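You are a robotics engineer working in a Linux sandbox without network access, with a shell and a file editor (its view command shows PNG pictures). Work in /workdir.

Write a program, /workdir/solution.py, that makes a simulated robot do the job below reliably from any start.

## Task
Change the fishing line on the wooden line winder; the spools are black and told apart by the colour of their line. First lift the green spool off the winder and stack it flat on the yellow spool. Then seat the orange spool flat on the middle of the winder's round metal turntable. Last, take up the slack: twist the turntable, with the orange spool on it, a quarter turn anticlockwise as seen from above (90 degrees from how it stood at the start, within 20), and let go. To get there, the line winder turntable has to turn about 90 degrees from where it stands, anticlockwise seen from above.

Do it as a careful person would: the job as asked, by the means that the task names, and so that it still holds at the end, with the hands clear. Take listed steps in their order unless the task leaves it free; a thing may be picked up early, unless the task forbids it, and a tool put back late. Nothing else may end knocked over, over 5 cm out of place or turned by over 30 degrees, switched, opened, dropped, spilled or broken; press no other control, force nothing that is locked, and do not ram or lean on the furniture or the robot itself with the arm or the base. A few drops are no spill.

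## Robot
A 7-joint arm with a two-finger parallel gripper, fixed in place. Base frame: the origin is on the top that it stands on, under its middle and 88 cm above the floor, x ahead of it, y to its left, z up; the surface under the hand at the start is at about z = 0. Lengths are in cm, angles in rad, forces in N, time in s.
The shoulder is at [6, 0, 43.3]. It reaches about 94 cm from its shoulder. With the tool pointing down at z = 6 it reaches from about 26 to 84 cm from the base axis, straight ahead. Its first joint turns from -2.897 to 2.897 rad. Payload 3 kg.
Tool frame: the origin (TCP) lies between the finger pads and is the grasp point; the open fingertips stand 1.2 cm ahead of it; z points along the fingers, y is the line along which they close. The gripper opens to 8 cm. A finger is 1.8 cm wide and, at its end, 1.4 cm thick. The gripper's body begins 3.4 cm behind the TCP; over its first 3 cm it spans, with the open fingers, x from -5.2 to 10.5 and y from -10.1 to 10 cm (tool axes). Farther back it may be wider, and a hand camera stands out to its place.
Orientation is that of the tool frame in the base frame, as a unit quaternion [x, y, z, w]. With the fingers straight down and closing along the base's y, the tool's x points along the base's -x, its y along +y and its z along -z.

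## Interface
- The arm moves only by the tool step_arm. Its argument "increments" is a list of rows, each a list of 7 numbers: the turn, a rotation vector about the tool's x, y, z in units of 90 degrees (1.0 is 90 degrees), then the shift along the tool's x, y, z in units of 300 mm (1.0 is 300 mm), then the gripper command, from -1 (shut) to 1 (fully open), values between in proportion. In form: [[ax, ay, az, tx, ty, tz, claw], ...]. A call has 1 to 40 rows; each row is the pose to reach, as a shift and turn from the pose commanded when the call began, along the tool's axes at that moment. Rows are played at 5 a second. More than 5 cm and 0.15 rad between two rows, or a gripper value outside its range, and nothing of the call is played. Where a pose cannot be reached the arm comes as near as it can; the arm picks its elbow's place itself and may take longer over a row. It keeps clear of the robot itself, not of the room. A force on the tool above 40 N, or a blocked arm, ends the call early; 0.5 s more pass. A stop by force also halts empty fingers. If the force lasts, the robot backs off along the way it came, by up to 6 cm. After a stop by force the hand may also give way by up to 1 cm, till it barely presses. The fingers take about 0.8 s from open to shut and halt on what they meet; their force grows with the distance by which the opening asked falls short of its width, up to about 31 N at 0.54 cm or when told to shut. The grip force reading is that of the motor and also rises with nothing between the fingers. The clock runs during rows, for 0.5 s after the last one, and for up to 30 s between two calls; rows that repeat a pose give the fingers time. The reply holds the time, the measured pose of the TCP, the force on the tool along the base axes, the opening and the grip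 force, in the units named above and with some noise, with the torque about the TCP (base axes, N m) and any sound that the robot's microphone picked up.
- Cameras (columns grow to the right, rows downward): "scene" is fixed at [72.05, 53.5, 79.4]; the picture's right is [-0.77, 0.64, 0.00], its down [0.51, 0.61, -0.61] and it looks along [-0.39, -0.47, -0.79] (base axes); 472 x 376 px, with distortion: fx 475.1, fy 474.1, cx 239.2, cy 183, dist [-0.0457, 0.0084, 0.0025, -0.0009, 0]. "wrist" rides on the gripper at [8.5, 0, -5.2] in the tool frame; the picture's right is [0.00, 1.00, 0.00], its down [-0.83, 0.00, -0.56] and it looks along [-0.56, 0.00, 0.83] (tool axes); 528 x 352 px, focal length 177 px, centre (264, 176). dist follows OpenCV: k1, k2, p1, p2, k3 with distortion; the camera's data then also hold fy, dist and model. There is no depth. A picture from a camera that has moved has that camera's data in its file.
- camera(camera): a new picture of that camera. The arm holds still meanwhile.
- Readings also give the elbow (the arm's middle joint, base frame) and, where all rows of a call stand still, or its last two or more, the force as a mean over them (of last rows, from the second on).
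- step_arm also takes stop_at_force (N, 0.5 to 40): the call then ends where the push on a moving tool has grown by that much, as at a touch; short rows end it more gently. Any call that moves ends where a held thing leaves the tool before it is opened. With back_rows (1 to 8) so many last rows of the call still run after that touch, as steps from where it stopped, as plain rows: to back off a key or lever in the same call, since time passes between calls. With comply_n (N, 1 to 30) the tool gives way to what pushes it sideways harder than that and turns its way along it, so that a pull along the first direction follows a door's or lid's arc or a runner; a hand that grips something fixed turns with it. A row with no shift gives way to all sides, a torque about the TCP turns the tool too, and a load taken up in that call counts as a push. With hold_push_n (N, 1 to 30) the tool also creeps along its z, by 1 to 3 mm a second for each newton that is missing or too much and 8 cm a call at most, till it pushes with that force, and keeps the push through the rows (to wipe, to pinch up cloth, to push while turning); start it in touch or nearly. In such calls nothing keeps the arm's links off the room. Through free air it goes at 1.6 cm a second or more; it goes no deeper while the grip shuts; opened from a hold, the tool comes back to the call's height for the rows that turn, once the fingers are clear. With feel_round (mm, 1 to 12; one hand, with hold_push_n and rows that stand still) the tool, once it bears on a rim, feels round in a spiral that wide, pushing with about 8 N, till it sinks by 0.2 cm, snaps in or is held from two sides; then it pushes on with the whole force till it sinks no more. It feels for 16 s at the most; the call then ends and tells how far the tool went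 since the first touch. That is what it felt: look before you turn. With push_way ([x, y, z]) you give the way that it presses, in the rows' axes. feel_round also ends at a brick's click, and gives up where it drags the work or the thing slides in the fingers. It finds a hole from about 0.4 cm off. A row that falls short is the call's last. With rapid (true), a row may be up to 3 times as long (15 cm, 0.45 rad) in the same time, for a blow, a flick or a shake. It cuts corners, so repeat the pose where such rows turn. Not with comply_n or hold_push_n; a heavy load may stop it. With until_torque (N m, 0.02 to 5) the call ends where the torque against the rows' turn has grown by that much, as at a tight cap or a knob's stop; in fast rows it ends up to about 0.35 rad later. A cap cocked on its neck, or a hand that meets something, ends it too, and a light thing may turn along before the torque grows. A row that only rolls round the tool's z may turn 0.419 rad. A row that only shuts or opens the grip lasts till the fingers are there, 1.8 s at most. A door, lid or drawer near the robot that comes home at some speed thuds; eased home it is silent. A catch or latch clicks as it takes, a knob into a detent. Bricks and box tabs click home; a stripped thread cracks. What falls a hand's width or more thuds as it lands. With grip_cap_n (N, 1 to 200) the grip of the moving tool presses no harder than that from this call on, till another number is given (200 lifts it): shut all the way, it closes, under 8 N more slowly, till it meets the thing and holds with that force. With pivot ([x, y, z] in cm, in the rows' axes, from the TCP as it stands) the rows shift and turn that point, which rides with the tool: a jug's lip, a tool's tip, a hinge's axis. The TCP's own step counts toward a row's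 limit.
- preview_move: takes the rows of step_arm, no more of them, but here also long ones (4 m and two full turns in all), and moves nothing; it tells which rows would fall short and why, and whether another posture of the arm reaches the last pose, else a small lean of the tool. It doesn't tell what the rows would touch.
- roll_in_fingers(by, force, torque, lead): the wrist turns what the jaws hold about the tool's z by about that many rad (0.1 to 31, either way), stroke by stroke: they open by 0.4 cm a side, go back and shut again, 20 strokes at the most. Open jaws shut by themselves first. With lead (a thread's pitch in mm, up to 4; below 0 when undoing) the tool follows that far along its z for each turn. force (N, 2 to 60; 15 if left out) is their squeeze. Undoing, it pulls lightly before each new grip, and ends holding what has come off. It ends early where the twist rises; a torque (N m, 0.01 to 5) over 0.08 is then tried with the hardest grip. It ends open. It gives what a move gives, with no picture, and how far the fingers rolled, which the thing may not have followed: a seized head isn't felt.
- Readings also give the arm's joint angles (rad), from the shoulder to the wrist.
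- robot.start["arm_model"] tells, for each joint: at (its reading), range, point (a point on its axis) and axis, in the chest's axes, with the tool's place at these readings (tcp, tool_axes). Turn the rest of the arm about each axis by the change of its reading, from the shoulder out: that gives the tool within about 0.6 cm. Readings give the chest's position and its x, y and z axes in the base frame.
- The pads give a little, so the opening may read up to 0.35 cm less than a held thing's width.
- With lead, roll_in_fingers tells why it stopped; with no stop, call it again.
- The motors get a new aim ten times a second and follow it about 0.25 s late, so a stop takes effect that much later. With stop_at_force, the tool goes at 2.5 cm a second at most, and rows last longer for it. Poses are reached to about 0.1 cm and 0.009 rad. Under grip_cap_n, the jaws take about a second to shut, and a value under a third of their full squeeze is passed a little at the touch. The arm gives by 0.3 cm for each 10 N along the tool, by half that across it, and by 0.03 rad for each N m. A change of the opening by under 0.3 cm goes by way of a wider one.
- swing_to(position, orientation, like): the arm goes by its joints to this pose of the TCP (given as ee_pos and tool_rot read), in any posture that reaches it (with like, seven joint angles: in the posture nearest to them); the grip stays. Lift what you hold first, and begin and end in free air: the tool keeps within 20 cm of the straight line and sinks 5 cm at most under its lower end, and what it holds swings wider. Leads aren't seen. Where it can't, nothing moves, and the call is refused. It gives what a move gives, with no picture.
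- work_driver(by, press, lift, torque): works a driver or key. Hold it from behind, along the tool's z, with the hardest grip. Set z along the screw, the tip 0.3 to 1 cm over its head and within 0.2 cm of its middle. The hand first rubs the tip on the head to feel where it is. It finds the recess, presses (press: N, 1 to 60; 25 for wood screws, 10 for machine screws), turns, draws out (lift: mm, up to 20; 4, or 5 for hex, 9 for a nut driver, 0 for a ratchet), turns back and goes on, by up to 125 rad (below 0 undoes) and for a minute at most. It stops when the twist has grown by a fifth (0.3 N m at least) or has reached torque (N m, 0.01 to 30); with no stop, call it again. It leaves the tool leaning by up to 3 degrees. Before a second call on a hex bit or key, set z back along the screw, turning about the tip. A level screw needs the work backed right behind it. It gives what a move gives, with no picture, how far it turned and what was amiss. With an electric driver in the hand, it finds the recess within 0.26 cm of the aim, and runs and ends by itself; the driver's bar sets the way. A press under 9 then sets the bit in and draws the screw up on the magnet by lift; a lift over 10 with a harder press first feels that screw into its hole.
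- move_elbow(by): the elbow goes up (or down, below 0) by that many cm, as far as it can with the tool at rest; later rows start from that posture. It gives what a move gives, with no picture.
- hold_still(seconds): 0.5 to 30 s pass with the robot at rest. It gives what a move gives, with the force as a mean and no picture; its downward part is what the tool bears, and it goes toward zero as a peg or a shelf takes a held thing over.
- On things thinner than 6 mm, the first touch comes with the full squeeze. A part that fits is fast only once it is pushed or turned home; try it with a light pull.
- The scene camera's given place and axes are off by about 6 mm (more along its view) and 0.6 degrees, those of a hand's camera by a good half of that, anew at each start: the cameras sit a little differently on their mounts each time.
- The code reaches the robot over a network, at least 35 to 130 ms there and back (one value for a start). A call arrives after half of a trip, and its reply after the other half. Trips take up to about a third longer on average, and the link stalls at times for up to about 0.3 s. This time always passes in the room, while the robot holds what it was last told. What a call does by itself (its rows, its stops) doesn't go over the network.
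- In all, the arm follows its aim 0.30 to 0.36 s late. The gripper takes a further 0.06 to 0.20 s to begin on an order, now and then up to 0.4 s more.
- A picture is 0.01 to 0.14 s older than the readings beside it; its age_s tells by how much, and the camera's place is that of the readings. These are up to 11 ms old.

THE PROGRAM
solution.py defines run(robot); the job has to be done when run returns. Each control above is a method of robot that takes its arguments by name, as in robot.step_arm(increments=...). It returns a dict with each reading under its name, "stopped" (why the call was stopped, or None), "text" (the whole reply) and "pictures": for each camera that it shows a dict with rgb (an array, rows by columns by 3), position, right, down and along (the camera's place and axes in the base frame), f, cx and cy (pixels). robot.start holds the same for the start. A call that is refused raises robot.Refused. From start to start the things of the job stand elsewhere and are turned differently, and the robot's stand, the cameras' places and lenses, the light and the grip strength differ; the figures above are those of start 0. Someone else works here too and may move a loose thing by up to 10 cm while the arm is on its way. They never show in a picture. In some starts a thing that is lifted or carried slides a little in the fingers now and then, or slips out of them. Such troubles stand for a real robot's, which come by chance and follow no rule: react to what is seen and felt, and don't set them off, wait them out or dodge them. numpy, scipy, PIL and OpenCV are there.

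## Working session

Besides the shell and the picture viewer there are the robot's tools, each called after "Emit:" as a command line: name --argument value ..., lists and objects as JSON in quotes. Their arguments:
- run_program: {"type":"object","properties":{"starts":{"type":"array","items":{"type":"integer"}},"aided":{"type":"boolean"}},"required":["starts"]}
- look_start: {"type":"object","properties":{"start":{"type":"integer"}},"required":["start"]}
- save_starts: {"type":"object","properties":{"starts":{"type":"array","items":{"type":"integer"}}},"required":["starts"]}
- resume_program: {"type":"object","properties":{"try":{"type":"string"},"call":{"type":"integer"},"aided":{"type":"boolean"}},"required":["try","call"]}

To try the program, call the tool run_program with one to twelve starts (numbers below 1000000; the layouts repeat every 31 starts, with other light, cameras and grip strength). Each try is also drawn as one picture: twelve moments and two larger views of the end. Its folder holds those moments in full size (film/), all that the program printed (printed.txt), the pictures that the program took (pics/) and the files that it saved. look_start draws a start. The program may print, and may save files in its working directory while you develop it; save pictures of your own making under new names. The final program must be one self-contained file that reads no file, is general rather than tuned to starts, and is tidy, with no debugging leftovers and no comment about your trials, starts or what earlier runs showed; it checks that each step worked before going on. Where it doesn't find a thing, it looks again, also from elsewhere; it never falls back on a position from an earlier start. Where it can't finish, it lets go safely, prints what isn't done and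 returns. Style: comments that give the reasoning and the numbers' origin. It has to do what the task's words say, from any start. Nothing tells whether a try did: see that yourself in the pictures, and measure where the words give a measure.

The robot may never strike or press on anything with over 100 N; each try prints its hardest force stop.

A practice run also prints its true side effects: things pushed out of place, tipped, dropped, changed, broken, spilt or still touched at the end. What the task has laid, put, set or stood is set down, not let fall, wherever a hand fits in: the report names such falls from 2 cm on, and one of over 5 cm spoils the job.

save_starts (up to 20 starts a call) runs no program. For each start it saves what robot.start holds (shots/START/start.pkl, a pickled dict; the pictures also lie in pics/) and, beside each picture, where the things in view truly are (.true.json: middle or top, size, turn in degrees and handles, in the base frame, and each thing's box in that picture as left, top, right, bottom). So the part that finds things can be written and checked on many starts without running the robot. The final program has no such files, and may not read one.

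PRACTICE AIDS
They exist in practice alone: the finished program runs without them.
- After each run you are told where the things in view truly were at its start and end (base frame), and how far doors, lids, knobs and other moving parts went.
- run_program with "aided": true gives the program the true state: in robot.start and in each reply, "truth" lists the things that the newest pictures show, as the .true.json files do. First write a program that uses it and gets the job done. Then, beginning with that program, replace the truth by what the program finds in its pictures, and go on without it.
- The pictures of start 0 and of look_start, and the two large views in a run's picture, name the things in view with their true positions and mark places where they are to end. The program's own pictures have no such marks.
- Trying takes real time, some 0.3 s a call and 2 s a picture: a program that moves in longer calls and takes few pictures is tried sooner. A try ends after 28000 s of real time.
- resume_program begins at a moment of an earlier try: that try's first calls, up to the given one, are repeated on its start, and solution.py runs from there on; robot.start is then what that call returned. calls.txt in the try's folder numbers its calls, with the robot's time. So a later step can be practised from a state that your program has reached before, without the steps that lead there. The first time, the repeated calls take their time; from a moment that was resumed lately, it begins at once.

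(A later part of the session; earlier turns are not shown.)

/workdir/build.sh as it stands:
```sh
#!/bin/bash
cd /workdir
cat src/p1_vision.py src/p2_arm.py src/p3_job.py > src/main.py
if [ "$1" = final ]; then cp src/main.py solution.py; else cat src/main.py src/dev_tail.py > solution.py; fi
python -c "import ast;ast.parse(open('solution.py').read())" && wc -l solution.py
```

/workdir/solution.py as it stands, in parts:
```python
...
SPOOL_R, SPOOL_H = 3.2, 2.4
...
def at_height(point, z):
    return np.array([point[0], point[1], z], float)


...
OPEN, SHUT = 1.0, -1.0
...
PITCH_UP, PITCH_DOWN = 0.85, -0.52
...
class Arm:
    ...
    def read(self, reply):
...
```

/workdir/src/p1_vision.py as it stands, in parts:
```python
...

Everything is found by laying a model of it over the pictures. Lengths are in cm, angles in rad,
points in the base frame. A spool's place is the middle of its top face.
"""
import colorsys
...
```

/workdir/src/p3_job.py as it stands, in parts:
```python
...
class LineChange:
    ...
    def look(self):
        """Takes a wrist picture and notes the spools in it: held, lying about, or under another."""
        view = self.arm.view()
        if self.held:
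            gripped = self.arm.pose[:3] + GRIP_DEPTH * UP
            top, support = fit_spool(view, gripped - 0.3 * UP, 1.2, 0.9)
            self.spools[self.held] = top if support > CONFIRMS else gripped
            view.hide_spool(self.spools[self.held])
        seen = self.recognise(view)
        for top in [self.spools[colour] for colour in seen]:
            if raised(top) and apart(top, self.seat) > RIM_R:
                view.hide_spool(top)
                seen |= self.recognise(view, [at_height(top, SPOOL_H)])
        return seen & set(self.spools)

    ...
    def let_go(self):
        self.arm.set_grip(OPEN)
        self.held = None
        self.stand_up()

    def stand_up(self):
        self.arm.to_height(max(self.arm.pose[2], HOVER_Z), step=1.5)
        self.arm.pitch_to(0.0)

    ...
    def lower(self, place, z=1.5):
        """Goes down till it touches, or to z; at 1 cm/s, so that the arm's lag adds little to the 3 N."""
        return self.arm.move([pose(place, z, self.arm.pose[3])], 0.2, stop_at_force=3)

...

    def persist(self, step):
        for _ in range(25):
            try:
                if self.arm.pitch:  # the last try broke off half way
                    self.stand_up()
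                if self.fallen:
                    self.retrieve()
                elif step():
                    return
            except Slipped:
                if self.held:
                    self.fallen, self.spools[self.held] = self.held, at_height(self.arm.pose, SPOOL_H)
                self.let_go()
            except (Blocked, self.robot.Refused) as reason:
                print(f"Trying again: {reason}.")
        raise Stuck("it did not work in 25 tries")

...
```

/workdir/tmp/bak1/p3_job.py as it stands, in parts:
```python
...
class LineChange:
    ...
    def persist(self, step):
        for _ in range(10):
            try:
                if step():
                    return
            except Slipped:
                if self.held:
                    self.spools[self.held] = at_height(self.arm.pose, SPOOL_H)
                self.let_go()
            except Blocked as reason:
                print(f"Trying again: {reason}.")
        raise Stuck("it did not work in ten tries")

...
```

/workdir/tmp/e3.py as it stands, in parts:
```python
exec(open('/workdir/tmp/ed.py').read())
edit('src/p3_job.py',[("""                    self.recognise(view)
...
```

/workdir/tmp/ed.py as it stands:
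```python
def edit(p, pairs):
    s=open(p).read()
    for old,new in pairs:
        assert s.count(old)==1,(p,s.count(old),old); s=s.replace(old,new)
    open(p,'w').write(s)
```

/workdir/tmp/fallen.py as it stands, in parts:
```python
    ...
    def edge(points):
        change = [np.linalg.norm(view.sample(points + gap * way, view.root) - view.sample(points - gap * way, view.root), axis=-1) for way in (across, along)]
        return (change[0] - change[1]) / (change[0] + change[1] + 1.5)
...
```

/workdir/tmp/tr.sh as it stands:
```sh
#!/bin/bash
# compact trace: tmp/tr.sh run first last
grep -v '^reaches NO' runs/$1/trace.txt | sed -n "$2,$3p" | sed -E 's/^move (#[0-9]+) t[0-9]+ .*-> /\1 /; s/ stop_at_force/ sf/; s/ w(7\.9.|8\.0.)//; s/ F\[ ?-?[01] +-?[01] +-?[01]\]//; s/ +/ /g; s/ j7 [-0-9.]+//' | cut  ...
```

Emit:
run_program --starts '[124,125,127,129,130,101,103,105,106,108,109,111]' --aided true

```text
start 124: the program ran to its end; ended at 181 s after 150 calls; force stops 0; side effects: none; picture: runs/032_start124/film.png
truly, at the start (base frame, cm): line spool middle [60.8, 9.9, 3.5], turned 135.0 degrees; line spool middle [27.8, 23.5, 1.2], turned 84.0 degrees; line spool middle [48.4, 30.5, 1.2], turned -154.0 degrees; line winder's spool seat top [60.8, 9.9, 2.3], turned -135.0 degrees; line winder turntable middle [60.8, 9.9, 2.1], turned to -0.0 degrees (shut 0.0, open 360.0)
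truly, at the end (base frame, cm): line spool middle [27.8, 23.5, 3.6], turned 137.0 degrees; line spool middle [27.8, 23.5, 1.2], turned 84.0 degrees; line spool middle [60.6, 9.9, 3.5], turned -71.0 degrees; line winder's spool seat top [60.8, 9.9, 2.3], turned -46.0 degrees; line winder turntable middle [60.8, 9.9, 2.1], turned to 89.3 degrees (shut 0.0, open 360.0); line winder crank middle [43.9, -0.1, 14.0], turned to -0.0 degrees (shut 0.0, open 360.0)
truly, parts that move: line winder turntable turns from 0 (shut) to 360 (open) degrees: -0 at the start, -0 to 89.4 on the way, 89.3 at the end; line winder crank turns from 0 (shut) to 360 (open) degrees: -0 at the start, -0 to -0 on the way, -0 at the end
Done; the turntable has turned 88 degrees.
calls 150 previews 38 pics 40 sim 181 real 322 slips 0 searches 1

start 125: the program ran to its end; ended at 255 s after 219 calls; force stops 0; side effects: none; picture: runs/032_start125/film.png
truly, at the start (base frame, cm): line spool middle [60.8, 9.9, 3.5], turned 135.0 degrees; line spool middle [38.3, 29.8, 1.2], turned 90.0 degrees; line spool middle [52.4, 37.8, 1.2], turned 86.0 degrees; line winder's spool seat top [60.8, 9.9, 2.3], turned -135.0 degrees; line winder turntable middle [60.8, 9.9, 2.1], turned to -0.0 degrees (shut 0.0, open 360.0); line winder crank middle [43.9, -0.1, 14.0], turned to -0.0 degrees (shut 0.0, open 360.0); lure drawer middle [20.3, -30.2, 23.4], slid to 0.0 (shut 0.0, open 17.0); spool drawer middle [20.3, -30.2, 14.2], slid to 0.0 (shut 0.0, open 17.0); sinker drawer middle [20.3, -30.2, 5.0], slid to 0.0 (shut 0.0, open 17.0)
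truly, at the end (base frame, cm): line spool middle [38.3, 29.7, 3.6], turned 159.0 degrees; line spool middle [38.3, 29.8, 1.2], turned 90.0 degrees; line spool middle [60.7, 9.9, 3.5], turned 151.0 degrees; line winder's spool seat top [60.8, 9.9, 2.3], turned -49.0 degrees; line winder turntable middle [60.8, 9.9, 2.1], turned to 86.0 degrees (shut 0.0, open 360.0); line winder crank middle [43.9, -0.1, 14.0], turned to -0.0 degrees (shut 0.0, open 360.0); empty can middle [74.8, 31.3, 5.8], turned -75.0 degrees
truly, parts that move: line winder turntable turns from 0 (shut) to 360 (open) degrees: -0 at the start, -2.8 to 86.8 on the way, 86 at the end; line winder crank turns from 0 (shut) to 360 (open) degrees: -0 at the start, -0 to -0 on the way, -0 at the end; lure drawer slides from 0 (shut) to 170 (open) mm: 0 at the start, 0 to 0 on the way, 0 at the end; spool drawer slides from 0 (shut) to 170 (open) mm: 0 at the start, 0 to 0 on the way, 0 at the end; sinker drawer slides from 0 (shut) to 170 (open) mm: 0 at the start, 0 to 0 on the way, 0 at the end
Trying again: the fingers did not close on the spool.
Done; the turntable has turned 87 degrees.
calls 219 previews 71 pics 50 sim 254 real 449 slips 2 searches 0

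start 127: the program ran to its end; ended at 168 s after 148 calls; force stops 0; side effects: none; picture: runs/032_start127/film.png
truly, at the start (base frame, cm): line spool middle [57.3, 6.4, 3.5], turned 135.0 degrees; line spool middle [25.4, 25.7, 1.2], turned -138.0 degrees; line spool middle [44.5, 22.1, 1.2], turned 109.0 degrees; line winder's spool seat top [57.3, 6.4, 2.3], turned -135.0 degrees; line winder turntable middle [57.3, 6.4, 2.1], turned to -0.0 degrees (shut 0.0, open 360.0); line winder crank middle [40.4, -3.6, 14.0], turned to -0.0 degrees (shut 0.0, open 360.0); lure drawer middle [16.8, -33.7, 23.4], slid to 0.0 (shut 0.0, open 17.0); spool drawer middle [16.8, -33.7, 14.2], slid to 0.0 (shut 0.0, open 17.0); sinker drawer middle [16.8, -33.7, 5.0], slid to 0.0 (shut 0.0, open 17.0)
truly, at the end (base frame, cm): line spool middle [25.3, 25.5, 3.6], turned 120.0 degrees; line spool middle [25.4, 25.7, 1.2], turned -138.0 degrees; line spool middle [57.2, 6.3, 3.5], turned -178.0 degrees; line winder's spool seat top [57.3, 6.4, 2.3], turned -44.0 degrees; line winder turntable middle [57.3, 6.4, 2.1], turned to 90.6 degrees (shut 0.0, open 360.0); line winder crank middle [40.4, -3.6, 14.0], turned to -0.0 degrees (shut 0.0, open 360.0); empty can middle [67.5, 31.5, 5.8], turned -75.0 degrees
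truly, parts that move: line winder turntable turns from 0 (shut) to 360 (open) degrees: -0 at the start, -0.5 to 91.9 on the way, 90.6 at the end; line winder crank turns from 0 (shut) to 360 (open) degrees: -0 at the start, -0 to -0 on the way, -0 at the end; lure drawer slides from 0 (shut) to 170 (open) mm: 0 at the start, 0 to 0 on the way, 0 at the end; spool drawer slides from 0 (shut) to 170 (open) mm: 0 at the start, 0 to 0 on the way, 0 at the end; sinker drawer slides from 0 (shut) to 170 (open) mm: 0 at the start, 0 to 0 on the way, 0 at the end
Done; the turntable has turned 90 degrees.
calls 148 previews 36 pics 39 sim 168 real 327 slips 0 searches 1

start 129: the program ran to its end; ended at 171 s after 138 calls; force stops 0; side effects: none; picture: runs/032_start129/film.png
truly, at the start (base frame, cm): line spool middle [64.3, 13.4, 3.5], turned 135.0 degrees; line spool middle [32.5, 23.9, 1.2], turned -40.0 degrees; line spool middle [56.6, 28.2, 1.2], turned 135.0 degrees; line winder's spool seat top [64.3, 13.4, 2.3], turned -135.0 degrees; line winder turntable middle [64.3, 13.4, 2.1], turned to -0.0 degrees (shut 0.0, open 360.0); line winder crank middle [47.4, 3.5, 14.0], turned to -0.0 degrees (shut 0.0, open 360.0); lure drawer middle [23.8, -26.7, 23.4], slid to 0.0 (shut 0.0, open 17.0); spool drawer middle [23.8, -26.7, 14.2], slid to 0.0 (shut 0.0, open 17.0); sinker drawer middle [23.8, -26.7, 5.0], slid to 0.0 (shut 0.0, open 17.0)
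truly, at the end (base frame, cm): line spool middle [32.6, 23.9, 3.6], turned 135.0 degrees; line spool middle [32.5, 23.9, 1.2], turned -40.0 degrees; line spool middle [64.3, 13.5, 3.5], turned -121.0 degrees; line winder's spool seat top [64.3, 13.4, 2.3], turned -46.0 degrees; line winder turntable middle [64.3, 13.4, 2.1], turned to 88.8 degrees (shut 0.0, open 360.0); line winder crank middle [47.4, 3.5, 14.0], turned to -0.0 degrees (shut 0.0, open 360.0)
truly, parts that move: line winder turntable turns from 0 (shut) to 360 (open) degrees: -0 at the start, -0.2 to 88.8 on the way, 88.8 at the end; line winder crank turns from 0 (shut) to 360 (open) degrees: -0 at the start, -0 to -0 on the way, -0 at the end; lure drawer slides from 0 (shut) to 170 (open) mm: 0 at the start, 0 to 0 on the way, 0 at the end; spool drawer slides from 0 (shut) to 170 (open) mm: 0 at the start, 0 to 0 on the way, 0 at the end; sinker drawer slides from 0 (shut) to 170 (open) mm: 0 at the start, 0 to 0 on the way, 0 at the end
Done; the turntable has turned 88 degrees.
calls 138 previews 36 pics 39 sim 171 real 316 slips 0 searches 1

start 130: the program ran to its end; ended at 215 s after 177 calls; force stops 0; side effects: none; picture: runs/032_start130/film.png
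truly, at the start (base frame, cm): line spool middle [36.0, 50.0, 3.5], turned 180.0 degrees; line spool middle [15.7, 39.1, 1.2], turned 82.0 degrees; line spool middle [23.9, 55.0, 1.2], turned 180.0 degrees; line winder's spool seat top [36.0, 50.0, 2.3], turned -90.0 degrees; line winder turntable middle [36.0, 50.0, 2.1], turned to -0.0 degrees (shut 0.0, open 360.0); line winder crank middle [31.1, 31.0, 14.0], turned to -0.0 degrees (shut 0.0, open 360.0)
truly, at the end (base frame, cm): line spool middle [16.0, 39.1, 3.6], turned 146.0 degrees; line spool middle [15.7, 39.1, 1.2], turned 82.0 degrees; line spool middle [35.7, 49.8, 3.5], turned -167.0 degrees; line winder's spool seat top [36.0, 50.0, 2.3], turned -2.0 degrees; line winder turntable middle [36.0, 50.0, 2.1], turned to 88.4 degrees (shut 0.0, open 360.0); line winder crank middle [31.1, 31.0, 14.0], turned to -0.0 degrees (shut 0.0, open 360.0); empty can middle [32.9, 75.0, 5.8], turned -30.0 degrees
truly, parts that move: line winder turntable turns from 0 (shut) to 360 (open) degrees: -0 at the start, -0 to 89.3 on the way, 88.4 at the end; line winder crank turns from 0 (shut) to 360 (open) degrees: -0 at the start, -0 to -0 on the way, -0 at the end
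Done; the turntable has turned 88 degrees.
calls 177 previews 52 pics 44 sim 215 real 373 slips 1 searches 1

start 101: the program ran to its end; ended at 205 s after 137 calls; force stops 0; side effects: none; picture: runs/032_start101/film.png
truly, at the start (base frame, cm): line spool middle [60.8, 9.9, 3.5], turned 135.0 degrees; line spool middle [23.0, 32.0, 1.2], turned -104.0 degrees; line spool middle [36.1, 37.1, 1.2], turned 35.0 degrees; line winder's spool seat top [60.8, 9.9, 2.3], turned -135.0 degrees; line winder turntable middle [60.8, 9.9, 2.1], turned to -0.0 degrees (shut 0.0, open 360.0); empty can middle [58.7, 47.4, 5.8], turned -75.0 degrees
truly, at the end (base frame, cm): line spool middle [23.0, 31.8, 3.6], turned 135.0 degrees; line spool middle [23.0, 32.0, 1.2], turned -104.0 degrees; line spool middle [60.9, 9.8, 3.5], turned 119.0 degrees; line winder's spool seat top [60.8, 9.9, 2.3], turned -46.0 degrees; line winder turntable middle [60.8, 9.9, 2.1], turned to 88.8 degrees (shut 0.0, open 360.0); line winder crank middle [43.9, -0.1, 14.0], turned to -0.0 degrees (shut 0.0, open 360.0); empty can middle [58.7, 47.4, 5.8], turned -75.0 degrees
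truly, parts that move: line winder turntable turns from 0 (shut) to 360 (open) degrees: -0 at the start, -0.6 to 90.2 on the way, 88.8 at the end; line winder crank turns from 0 (shut) to 360 (open) degrees: -0 at the start, -0 to -0 on the way, -0 at the end
Done; the turntable has turned 89 degrees.
calls 137 previews 34 pics 39 sim 205 real 346 slips 0 searches 1

start 103: the program ran to its end; ended at 178 s after 149 calls; force stops 0; side effects: none; picture: runs/032_start103/film.png
truly, at the start (base frame, cm): line spool middle [60.8, 9.9, 3.5], turned 135.0 degrees; line spool middle [24.9, 24.2, 1.2], turned 153.0 degrees; line spool middle [53.2, 33.1, 1.2], turned 117.0 degrees; line winder's spool seat top [60.8, 9.9, 2.3], turned -135.0 degrees; line winder turntable middle [60.8, 9.9, 2.1], turned to -0.0 degrees (shut 0.0, open 360.0); line winder crank middle [43.9, -0.1, 14.0], turned to -0.0 degrees (shut 0.0, open 360.0); lure drawer middle [20.3, -30.2, 23.4], slid to 0.0 (shut 0.0, open 17.0); spool drawer middle [20.3, -30.2, 14.2], slid to 0.0 (shut 0.0, open 17.0); sinker drawer middle [20.3, -30.2, 5.0], slid to 0.0 (shut 0.0, open 17.0)
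truly, at the end (base frame, cm): line spool middle [24.9, 24.1, 3.6], turned 117.0 degrees; line spool middle [24.9, 24.2, 1.2], turned 153.0 degrees; line spool middle [60.8, 10.2, 3.5], turned -169.0 degrees; line winder's spool seat top [60.8, 9.9, 2.3], turned -43.0 degrees; line winder turntable middle [60.8, 9.9, 2.1], turned to 91.8 degrees (shut 0.0, open 360.0); line winder crank middle [43.9, -0.1, 14.0], turned to -0.0 degrees (shut 0.0, open 360.0)
truly, parts that move: line winder turntable turns from 0 (shut) to 360 (open) degrees: -0 at the start, -0.5 to 91.8 on the way, 91.8 at the end; line winder crank turns from 0 (shut) to 360 (open) degrees: -0 at the start, -0 to -0 on the way, -0 at the end; lure drawer slides from 0 (shut) to 170 (open) mm: 0 at the start, 0 to 0 on the way, 0 at the end; spool drawer slides from 0 (shut) to 170 (open) mm: 0 at the start, 0 to 0 on the way, 0 at the end; sinker drawer slides from 0 (shut) to 170 (open) mm: 0 at the start, 0 to 0 on the way, 0 at the end
Done; the turntable has turned 90 degrees.
calls 149 previews 34 pics 39 sim 178 real 342 slips 0 searches 0

start 105: the program ran to its end; ended at 183 s after 153 calls; force stops 0; side effects: none; picture: runs/032_start105/film.png
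truly, at the start (base frame, cm): line spool middle [57.3, 6.4, 3.5], turned 135.0 degrees; line spool middle [34.5, 19.4, 1.2], turned -40.0 degrees; line spool middle [49.4, 26.8, 1.2], turned -44.0 degrees; line winder's spool seat top [57.3, 6.4, 2.3], turned -135.0 degrees; line winder turntable middle [57.3, 6.4, 2.1], turned to -0.0 degrees (shut 0.0, open 360.0); empty can middle [67.0, 32.0, 5.8], turned -75.0 degrees; empty can middle [74.1, 39.0, 5.8], turned -125.0 degrees
truly, at the end (base frame, cm): line spool middle [34.4, 19.3, 3.6], turned 135.0 degrees; line spool middle [34.5, 19.4, 1.2], turned -40.0 degrees; line spool middle [57.0, 6.4, 3.5], turned 2.0 degrees; line winder's spool seat top [57.3, 6.4, 2.3], turned -44.0 degrees; line winder turntable middle [57.3, 6.4, 2.1], turned to 91.2 degrees (shut 0.0, open 360.0); line winder crank middle [40.4, -3.6, 14.0], turned to -0.0 degrees (shut 0.0, open 360.0); empty can middle [67.0, 32.0, 5.8], turned -75.0 degrees; empty can middle [76.2, 22.8, 5.8], turned -175.0 degrees
truly, parts that move: line winder turntable turns from 0 (shut) to 360 (open) degrees: -0 at the start, -0 to 91.2 on the way, 91.2 at the end; line winder crank turns from 0 (shut) to 360 (open) degrees: -0 at the start, -0 to -0 on the way, -0 at the end
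Done; the turntable has turned 90 degrees.
calls 153 previews 38 pics 41 sim 183 real 337 slips 0 searches 0

start 106: the program ran to its end; ended at 161 s after 139 calls; force stops 0; side effects: none; picture: runs/032_start106/film.png
truly, at the start (base frame, cm): line spool middle [60.8, 9.9, 3.5], turned 135.0 degrees; line spool middle [21.5, 33.4, 1.2], turned 83.0 degrees; line spool middle [39.2, 46.0, 1.2], turned 115.0 degrees; line winder's spool seat top [60.8, 9.9, 2.3], turned -135.0 degrees; line winder turntable middle [60.8, 9.9, 2.1], turned to -0.0 degrees (shut 0.0, open 360.0); empty can middle [59.9, 46.2, 5.8], turned -75.0 degrees; empty can middle [69.1, 37.0, 5.8], turned -175.0 degrees; empty can middle [67.0, 53.2, 5.8], turned -125.0 degrees; line winder crank middle [43.9, -0.1, 14.0], turned to -0.0 degrees (shut 0.0, open 360.0)
truly, at the end (base frame, cm): line spool middle [21.5, 33.3, 3.6], turned 135.0 degrees; line spool middle [21.5, 33.4, 1.2], turned 83.0 degrees; line spool middle [60.9, 10.0, 3.5], turned 165.0 degrees; line winder's spool seat top [60.8, 9.9, 2.3], turned -47.0 degrees; line winder turntable middle [60.8, 9.9, 2.1], turned to 88.2 degrees (shut 0.0, open 360.0); line winder crank middle [43.9, -0.1, 14.0], turned to -0.0 degrees (shut 0.0, open 360.0); empty can middle [59.9, 46.2, 5.8], turned -75.0 degrees
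truly, parts that move: line winder turntable turns from 0 (shut) to 360 (open) degrees: -0 at the start, -0.3 to 88.6 on the way, 88.2 at the end; line winder crank turns from 0 (shut) to 360 (open) degrees: -0 at the start, -0 to -0 on the way, -0 at the end
Done; the turntable has turned 86 degrees.
calls 139 previews 34 pics 39 sim 161 real 308 slips 0 searches 0

start 108: the program ran to its end; ended at 153 s after 137 calls; force stops 0; side effects: none; picture: runs/032_start108/film.png
truly, at the start (base frame, cm): line spool middle [60.8, 9.9, 3.5], turned 135.0 degrees; line spool middle [27.0, 28.1, 1.2], turned 145.0 degrees; line spool middle [51.5, 31.5, 1.2], turned 38.0 degrees; line winder's spool seat top [60.8, 9.9, 2.3], turned -135.0 degrees; line winder turntable middle [60.8, 9.9, 2.1], turned to -0.0 degrees (shut 0.0, open 360.0); line winder crank middle [43.9, -0.1, 14.0], turned to -0.0 degrees (shut 0.0, open 360.0); snorkel middle [61.5, -2.7, 60.8], turned -135.0 degrees; empty can middle [79.1, 26.9, 5.8], turned -175.0 degrees; empty can middle [69.9, 36.1, 5.8], turned -75.0 degrees
truly, at the end (base frame, cm): line spool middle [26.9, 28.3, 3.6], turned 135.0 degrees; line spool middle [27.0, 28.1, 1.2], turned 145.0 degrees; line spool middle [60.7, 9.7, 3.5], turned 178.0 degrees; line winder's spool seat top [60.8, 9.9, 2.3], turned -47.0 degrees; line winder turntable middle [60.8, 9.9, 2.1], turned to 88.2 degrees (shut 0.0, open 360.0); line winder crank middle [43.9, -0.1, 14.0], turned to -0.0 degrees (shut 0.0, open 360.0)
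truly, parts that move: line winder turntable turns from 0 (shut) to 360 (open) degrees: -0 at the start, -0.2 to 88.4 on the way, 88.2 at the end; line winder crank turns from 0 (shut) to 360 (open) degrees: -0 at the start, -0 to -0 on the way, -0 at the end
Done; the turntable has turned 86 degrees.
calls 137 previews 34 pics 38 sim 153 real 301 slips 0 searches 0

start 109: the program ran to its end; ended at 181 s after 153 calls; force stops 0; side effects: none; picture: runs/032_start109/film.png
truly, at the start (base frame, cm): line spool middle [57.3, 6.4, 3.5], turned 135.0 degrees; line spool middle [25.2, 31.0, 1.2], turned -126.0 degrees; line spool middle [49.9, 26.9, 1.2], turned -116.0 degrees; line winder's spool seat top [57.3, 6.4, 2.3], turned -135.0 degrees; line winder turntable middle [57.3, 6.4, 2.1], turned to -0.0 degrees (shut 0.0, open 360.0); line winder crank middle [40.4, -3.6, 14.0], turned to -0.0 degrees (shut 0.0, open 360.0); lure drawer middle [16.8, -33.7, 23.4], slid to 0.0 (shut 0.0, open 17.0); spool drawer middle [16.8, -33.7, 14.2], slid to 0.0 (shut 0.0, open 17.0); sinker drawer middle [16.8, -33.7, 5.0], slid to 0.0 (shut 0.0, open 17.0)
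truly, at the end (base frame, cm): line spool middle [25.2, 30.7, 3.6], turned 135.0 degrees; line spool middle [25.2, 31.0, 1.2], turned -126.0 degrees; line spool middle [57.2, 6.4, 3.5], turned -23.0 degrees; line winder's spool seat top [57.3, 6.4, 2.3], turned -47.0 degrees; line winder turntable middle [57.3, 6.4, 2.1], turned to 88.2 degrees (shut 0.0, open 360.0); empty can middle [63.6, 35.4, 5.8], turned -75.0 degrees
truly, parts that move: line winder turntable turns from 0 (shut) to 360 (open) degrees: -0 at the start, -0.2 to 88.8 on the way, 88.2 at the end; line winder crank turns from 0 (shut) to 360 (open) degrees: -0 at the start, -0 to -0 on the way, -0 at the end; lure drawer slides from 0 (shut) to 170 (open) mm: 0 at the start, 0 to 0 on the way, 0 at the end; spool drawer slides from 0 (shut) to 170 (open) mm: 0 at the start, 0 to 0 on the way, 0 at the end; sinker drawer slides from 0 (shut) to 170 (open) mm: 0 at the start, 0 to 0 on the way, 0 at the end
Trying again: the hand met something.
Done; the turntable has turned 90 degrees.
calls 153 previews 38 pics 40 sim 181 real 327 slips 0 searches 1

start 111: the program ran to its end; ended at 185 s after 157 calls; force stops 0; side effects: none; picture: runs/032_start111/film.png
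truly, at the start (base frame, cm): line spool middle [60.8, 9.9, 3.5], turned 135.0 degrees; line spool middle [22.3, 31.7, 1.2], turned 124.0 degrees; line spool middle [38.4, 35.0, 1.2], turned -69.0 degrees; line winder's spool seat top [60.8, 9.9, 2.3], turned -135.0 degrees; line winder turntable middle [60.8, 9.9, 2.1], turned to -0.0 degrees (shut 0.0, open 360.0); empty can middle [70.4, 35.6, 5.8], turned -75.0 degrees; line winder crank middle [43.9, -0.1, 14.0], turned to -0.0 degrees (shut 0.0, open 360.0); empty can middle [79.6, 26.4, 5.8], turned -175.0 degrees; empty can middle [77.5, 42.7, 5.8], turned -125.0 degrees; empty can middle [86.7, 33.5, 5.8], turned 135.0 degrees
truly, at the end (base frame, cm): line spool middle [22.3, 31.9, 3.6], turned 135.0 degrees; line spool middle [22.3, 31.7, 1.2], turned 124.0 degrees; line spool middle [60.5, 10.1, 3.5], turned 25.0 degrees; line winder's spool seat top [60.8, 9.9, 2.3], turned -43.0 degrees; line winder turntable middle [60.8, 9.9, 2.1], turned to 92.0 degrees (shut 0.0, open 360.0); line winder crank middle [43.9, -0.1, 14.0], turned to -0.0 degrees (shut 0.0, open 360.0)
truly, parts that move: line winder turntable turns from 0 (shut) to 360 (open) degrees: -0 at the start, -0.9 to 92 on the way, 92 at the end; line winder crank turns from 0 (shut) to 360 (open) degrees: -0 at the start, -0 to -0 on the way, -0 at the end
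Done; the turntable has turned 89 degrees.
calls 157 previews 44 pics 43 sim 185 real 343 slips 0 searches 1
```

```bash
cd /workdir; wc -l solution.py; echo 125; tmp/tr.sh 032_start125 1 200 170 | grep -B22 -A10 "did not close"; echo 109; tmp/tr.sh 032_start109 1 200 170 | grep -B12 -A8 "met something"
```

```text
1373 solution.py
125
measure_turntable True seat [60.79 9.93 2.3 ] phase 15 shift [0.01 0.01 0.12]
#47 (58.8 10.0 8.1 179) L8 W-24 j5 0.6 sf
look #48 green[60.76 9.89 4.7 ] e[-0.04 -0.01 -0. ]
#49 (60.8 9.8 4.3 179) L8 W-22 j5 0.6 sf
set_grip -1 w6.18
#51 (60.8 9.8 6.7 180) w6.18 L8 W-23 j5 0.6 step
move [[[51.6, 20.5, 6.6, 3.1]], 2.0] raised Slipped()
stack_green [] raised Slipped()
set_grip 1
#56 (51.9 20.1 8.0 180) L8 W-30 j5 0.7 step
#59 (46.9 19.9 15.0 183) L6 W-32 j5 0.5 
#63 (51.6 20.6 15.0 294) L1 W-26 j5 0.1 
lean_to 7.0 -> 7.0 W-31 j5 0.5 (51.5 20.5 15.0 293) 
#67 (53.9 15.6 15.0 294) L7 W-29 j5 0.5 
#71 (56.2 18.0 15.0 333) F[ 1 -2 0] L5 W-28 j5 0.4 
find_fallen #72 [55.62 17.46 2.09] tilt 16 dir 131 truth [([55.7, 17.5, 2.1], 18)]
#75 (51.6 20.6 15.0 333) L5 W-29 j5 0.4 
#77 (55.6 17.7 8.3 309) L6 W-27 j5 0.6 
#78 (55.4 17.7 3.3 309) L7 W-26 j5 0.6 sf
set_grip -1 w0.00
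set_grip 1
#81 (55.3 17.8 8.1 309) L7 W-27 j5 0.5 step
retrieve [] raised Blocked('the fingers did not close on the spool')
#84 (51.6 20.5 14.9 305) L6 W-31 j5 0.5 
#86 (58.7 20.4 14.9 306) L7 W-29 j5 0.5 
#90 (51.6 20.6 15.0 306) L6 W-31 j5 0.5 
#92 (51.5 21.5 15.0 216) L12 W-36 j5 0.8 
#96 (54.4 19.6 15.0 255) L10 W-33 j5 0.6 
#100 (59.2 27.2 15.0 260) L10 W-33 j5 0.6 
#104 (55.2 32.1 15.1 180) L14 W-41 j5 0.8 
#108 (56.3 35.2 15.0 140) L16 W-43 j5 0.9 
find_fallen #109 [60.11 25.15 1.2 ] tilt 1 dir -43 truth [([60.2, 25.3, 1.2], 0)]
#112 (60.1 25.1 7.8 234) L11 W-33 j5 0.8 
109
look #70 yellow[25.18 30.9 2.4 ] e[-0.02 -0.1 0. ] green[25.24 30.61 4.91] e[ 0.04 -0.09 0.11]
set_grip 1
#72 (25.2 30.5 8.0 267) L5 W-41 j5 1.0 step
stack_green False
lean_to 0.0 -> 0.2 W-36 j5 0.1 (24.8 28.7 7.9 257) UNROLL
#79 (24.8 28.7 7.9 257) L0 W-36 j5 0.1 
look #80 green[25.22 30.8 4.7 ] e[ 0.02 0.1 -0.1 ] orange[49.94 26.88 2.4 ] e[ 0.04 -0.02 0. ] yellow[25.22 30.84 2.4 ] e[ 0.02 -0.16 0. ]
stack_green True
#83 (49.3 25.0 7.9 251) L1 W-26 j5 0.0 
look #84 orange[49.88 26.78 2.4 ] e[-0.02 -0.12 0. ]
#85 (49.9 26.7 3.6 251) L0 W-26 j5 0.0 TOUCH sf
#86 (49.7 26.0 5.8 251) L0 W-26 j5 0.0 
seat_orange [] raised Blocked('the hand met something')
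#89 (48.3 25.6 8.0 221) L2 W-28 j5 0.2 
look #90 orange[44.95 30.43 2.4 ] e[-0.05 0.13 0. ]
#93 (43.4 29.0 7.9 221) L2 W-31 j5 0.2 
look #94 orange[45. 30.36 2.4 ] e[-0. 0.06 0. ] yellow[25.22 30.84 2.4 ] e[ 0.02 -0.16 0. ]
#95 (45.1 30.5 2.1 221) L2 W-30 j5 0.2 sf
set_grip -1 w6.19
#97 (45.2 30.5 6.5 221) w6.19 L2 W-31 j5 0.2 step
#100 (48.1 17.0 6.4 227) w6.19 L1 W-23 j5 0.2 
```

```bash
cd /workdir; cat > tmp/e4.py <<'E'
exec(open('/workdir/tmp/ed.py').read())
edit('src/p3_job.py',[("""                if self.arm.pitch:  # the last try broke off half way
                    self.stand_up()
""","""                # The last try may have broken off with the fingers shut on nothing, or the hand pitched.
                if self.arm.grip == SHUT and not self.held:
                    self.let_go()
                if self.arm.pitch:
                    self.stand_up()
"""),("""                    self.fallen, self.spools[self.held] = self.held, at_height(self.arm.pose, SPOOL_H)
                self.let_go()
""","""                    self.spools[self.held] = at_height(self.arm.pose, SPOOL_H)
                    self.fallen, self.held = self.held, None
"""),("""    def persist(self, step):
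""",'''    def persist(self, step):
        """Calls a step till it is seen done, and first takes care of any spool that has slipped."""
'''),("""        if self.held:
            self.lower(self.arm.pose)
            self.let_go()
        if self.seat""","""        if self.held:
            self.lower(self.arm.pose)
        if self.arm.grip == SHUT:
            self.let_go()
        if self.seat""")])
E
python tmp/e4.py; ./build.sh final; sed -n '/def retrieve/,/def rim/p;/# The whole/,$p' solution.py; python -m pyflakes solution.py 2>&1 | head; python -m pycodestyle --max-line-length=120 solution.py 2>&1 | head; awk 'length>120' solution.py; grep -n -i -E "start [0-9]|trial|earlier run|debug|truth|open\(" solution.py
```

```text
1313 solution.py
    def retrieve(self):
        """Takes up the fallen spool. Unless it lies flat with its lettering up, that is to right it by a stage.

        Set down at under 69 degrees (its corner's angle) it tips flat by itself; from 69 to 111
        it comes to stand on its edge.
        """
        arm, pitch, tilt, work, both_ways = self.arm, 0.0, 0.0, None, (PITCH_UP, PITCH_DOWN)
        if not self.held:
            found = self.find_fallen()
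            if found is None:
                self.fallen = None
                return
            middle, axis = found
            tilt = np.degrees(np.arccos(axis[2]))
            # The pads take one flange by the ends of its level diameter, and the palm clears its top.
            grip = middle + FLANGE_OFFSET * (-axis if tilt > 135 else axis) + 0.6 * np.hypot(*axis[:2]) * UP

            def way(side):
                return [pose(grip, z, side) for z in (max(grip[2] + 5, HOVER_Z), grip[2])]
            work = self.workplace([grip], both_ways) if tilt > 170 else None
            square = [side for side in azimuth(grip) + SIDES if abs(axis @ heading(side + np.pi / 2)) < 0.1]
            side = self.best_side(grip, way, sides=square) if work is None else work[3]
            if side is None and tilt < 45:  # a poorer hold, but it may do to draw the spool clear
                side = self.best_side(grip, way)
            if side is None:
                raise Blocked("the fallen spool is out of reach")
            self.travel(way(side)[0])
            if work is not None:
                arm.pitch_to(PITCH_UP)
                pitch = PITCH_DOWN
            elif 45 < tilt < 135:
                pitch = PITCH_UP if axis @ heading(side) > 0 else PITCH_DOWN
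            self.pick_up(self.fallen, grip + GRIP_DEPTH * UP)
            if tilt < 8:
                self.fallen = None
                return
        if work is None:
            bench = self.in_room(lattice(range(-24, 21, 2), range(-14, -37, -2), (0,)))
            work = self.workplace(bench, both_ways if tilt > 135 else (pitch,))
            if work is None:
                raise Stuck("there is no room to right the fallen spool")
            self.travel(work)
        arm.pitch_to(pitch)
        self.lower(work)
        self.spools[self.fallen] = at_height(arm.pose, SPOOL_H)
        self.let_go()

    def rim(self, colour, near, slack):
    # The whole

    def persist(self, step):
        """Calls a step till it is seen done, and first takes care of any spool that has slipped."""
        for _ in range(25):
            try:
                # The last try may have broken off with the fingers shut on nothing, or the hand pitched.
                if self.arm.grip == SHUT and not self.held:
                    self.let_go()
                if self.arm.pitch:
                    self.stand_up()
                if self.fallen:
                    self.retrieve()
                elif step():
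                    return
            except Slipped:
                if self.held:
                    self.spools[self.held] = at_height(self.arm.pose, SPOOL_H)
                    self.fallen, self.held = self.held, None
            except (Blocked, self.robot.Refused) as reason:
                print(f"Trying again: {reason}.")
        raise Stuck("it did not work in 25 tries")

    def leave(self):
        """Sets down whatever is still held, and takes the hand well clear."""
        if self.held:
            self.lower(self.arm.pose)
        if self.arm.grip == SHUT:
            self.let_go()
        if self.seat is not None:  # without the winder found, the hand has not come down
            self.travel(in_the_open(self.arm.pose, OVER_REEL_Z))


def run(robot):
    job = LineChange(robot)
    to_do = [("find the winder", job.survey),
             ("measure how its turntable stands", job.measure_turntable),
             ("stack the green spool on the yellow one", job.stack_green),
             ("seat the orange spool on the turntable", job.seat_orange),
             ("turn the turntable a quarter turn", job.twist),
             ("check that the stack still stands", job.stack_green)]
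    try:
        while to_do:
            job.persist(to_do[0][1])
            to_do.pop(0)
        print(f"Done; the turntable has turned {np.degrees(job.turn):.0f} degrees.")
    except (Stuck, Blocked, robot.Refused) as reason:
        print(f"Stopped: {reason}. Not done: " + "; ".join(name for name, _ in to_do) + ".")
    try:
        job.leave()
    except (Slipped, Blocked, robot.Refused):
        job.arm.set_grip(OPEN)
        print("The hand could not be taken clear.")
python3.13: No module named pyflakes
python3.13: No module named pycodestyle
502:def in_the_open(at, z):
746:            stand = in_the_open(pose(place, height, arm.pose[3]), height)
960:            detour = [in_the_open(now, now[2]), in_the_open(poses[0], poses[0][2])]
1023:            routes.append([in_the_open(start, z), in_the_open(goal, z), goal])
1291:            self.travel(in_the_open(self.arm.pose, OVER_REEL_Z))
```

```bash
cd /workdir; cat > tmp/e5.py <<'E'
exec(open('/workdir/tmp/ed.py').read())
edit('src/p3_job.py',[('''        """Takes up the fallen spool. Unless it lies flat with its lettering up, that is to right it by a stage.

        Set down at under 69 degrees (its corner's angle) it tips flat by itself; from 69 to 111
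        it comes to stand on its edge.
        """
        arm, pitch, tilt, work, both_ways = self.arm, 0.0, 0.0, None, (PITCH_UP, PITCH_DOWN)
''','''        """Takes up the fallen spool; unless it lies flat with its lettering up, rights it by one stage.

        Set down at a tilt under 69 degrees (the angle of its corner) it tips flat by itself, and from
        69 to 111 it comes to stand on its edge. So pitching the hand both ways, 78 degrees in all,
        puts an upturned spool on its edge, and pitching it one way tips it flat from there.
        """
        arm, both_ways = self.arm, (PITCH_UP, PITCH_DOWN)
        pitch, tilt, work = 0.0, 0.0, None  # one that only sits askew in the fingers is just set down
''')])
edit('src/p1_vision.py',[('''Everything is found by laying a model of it over the pictures. Lengths are in cm, angles in rad,
points in the base frame. A spool's place is the middle of its top face.
''','''Everything is found by laying a model of it over the pictures. Each step looks just before it
grips or sets down, and again afterwards, so a spool that was moved or has slipped is sought anew.
Lengths are in cm, angles in rad, points in the base frame. A spool's place is the middle of its
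top face.
''')])
E
python tmp/e5.py; ./build.sh final; awk 'length>120' solution.py; mkdir -p tmp/bak3; cp src/p*.py solution.py tmp/bak3/; md5sum solution.py
```

```text
1317 solution.py
4e312b7d3439c3c3fff1b775f91325d8  solution.py
```

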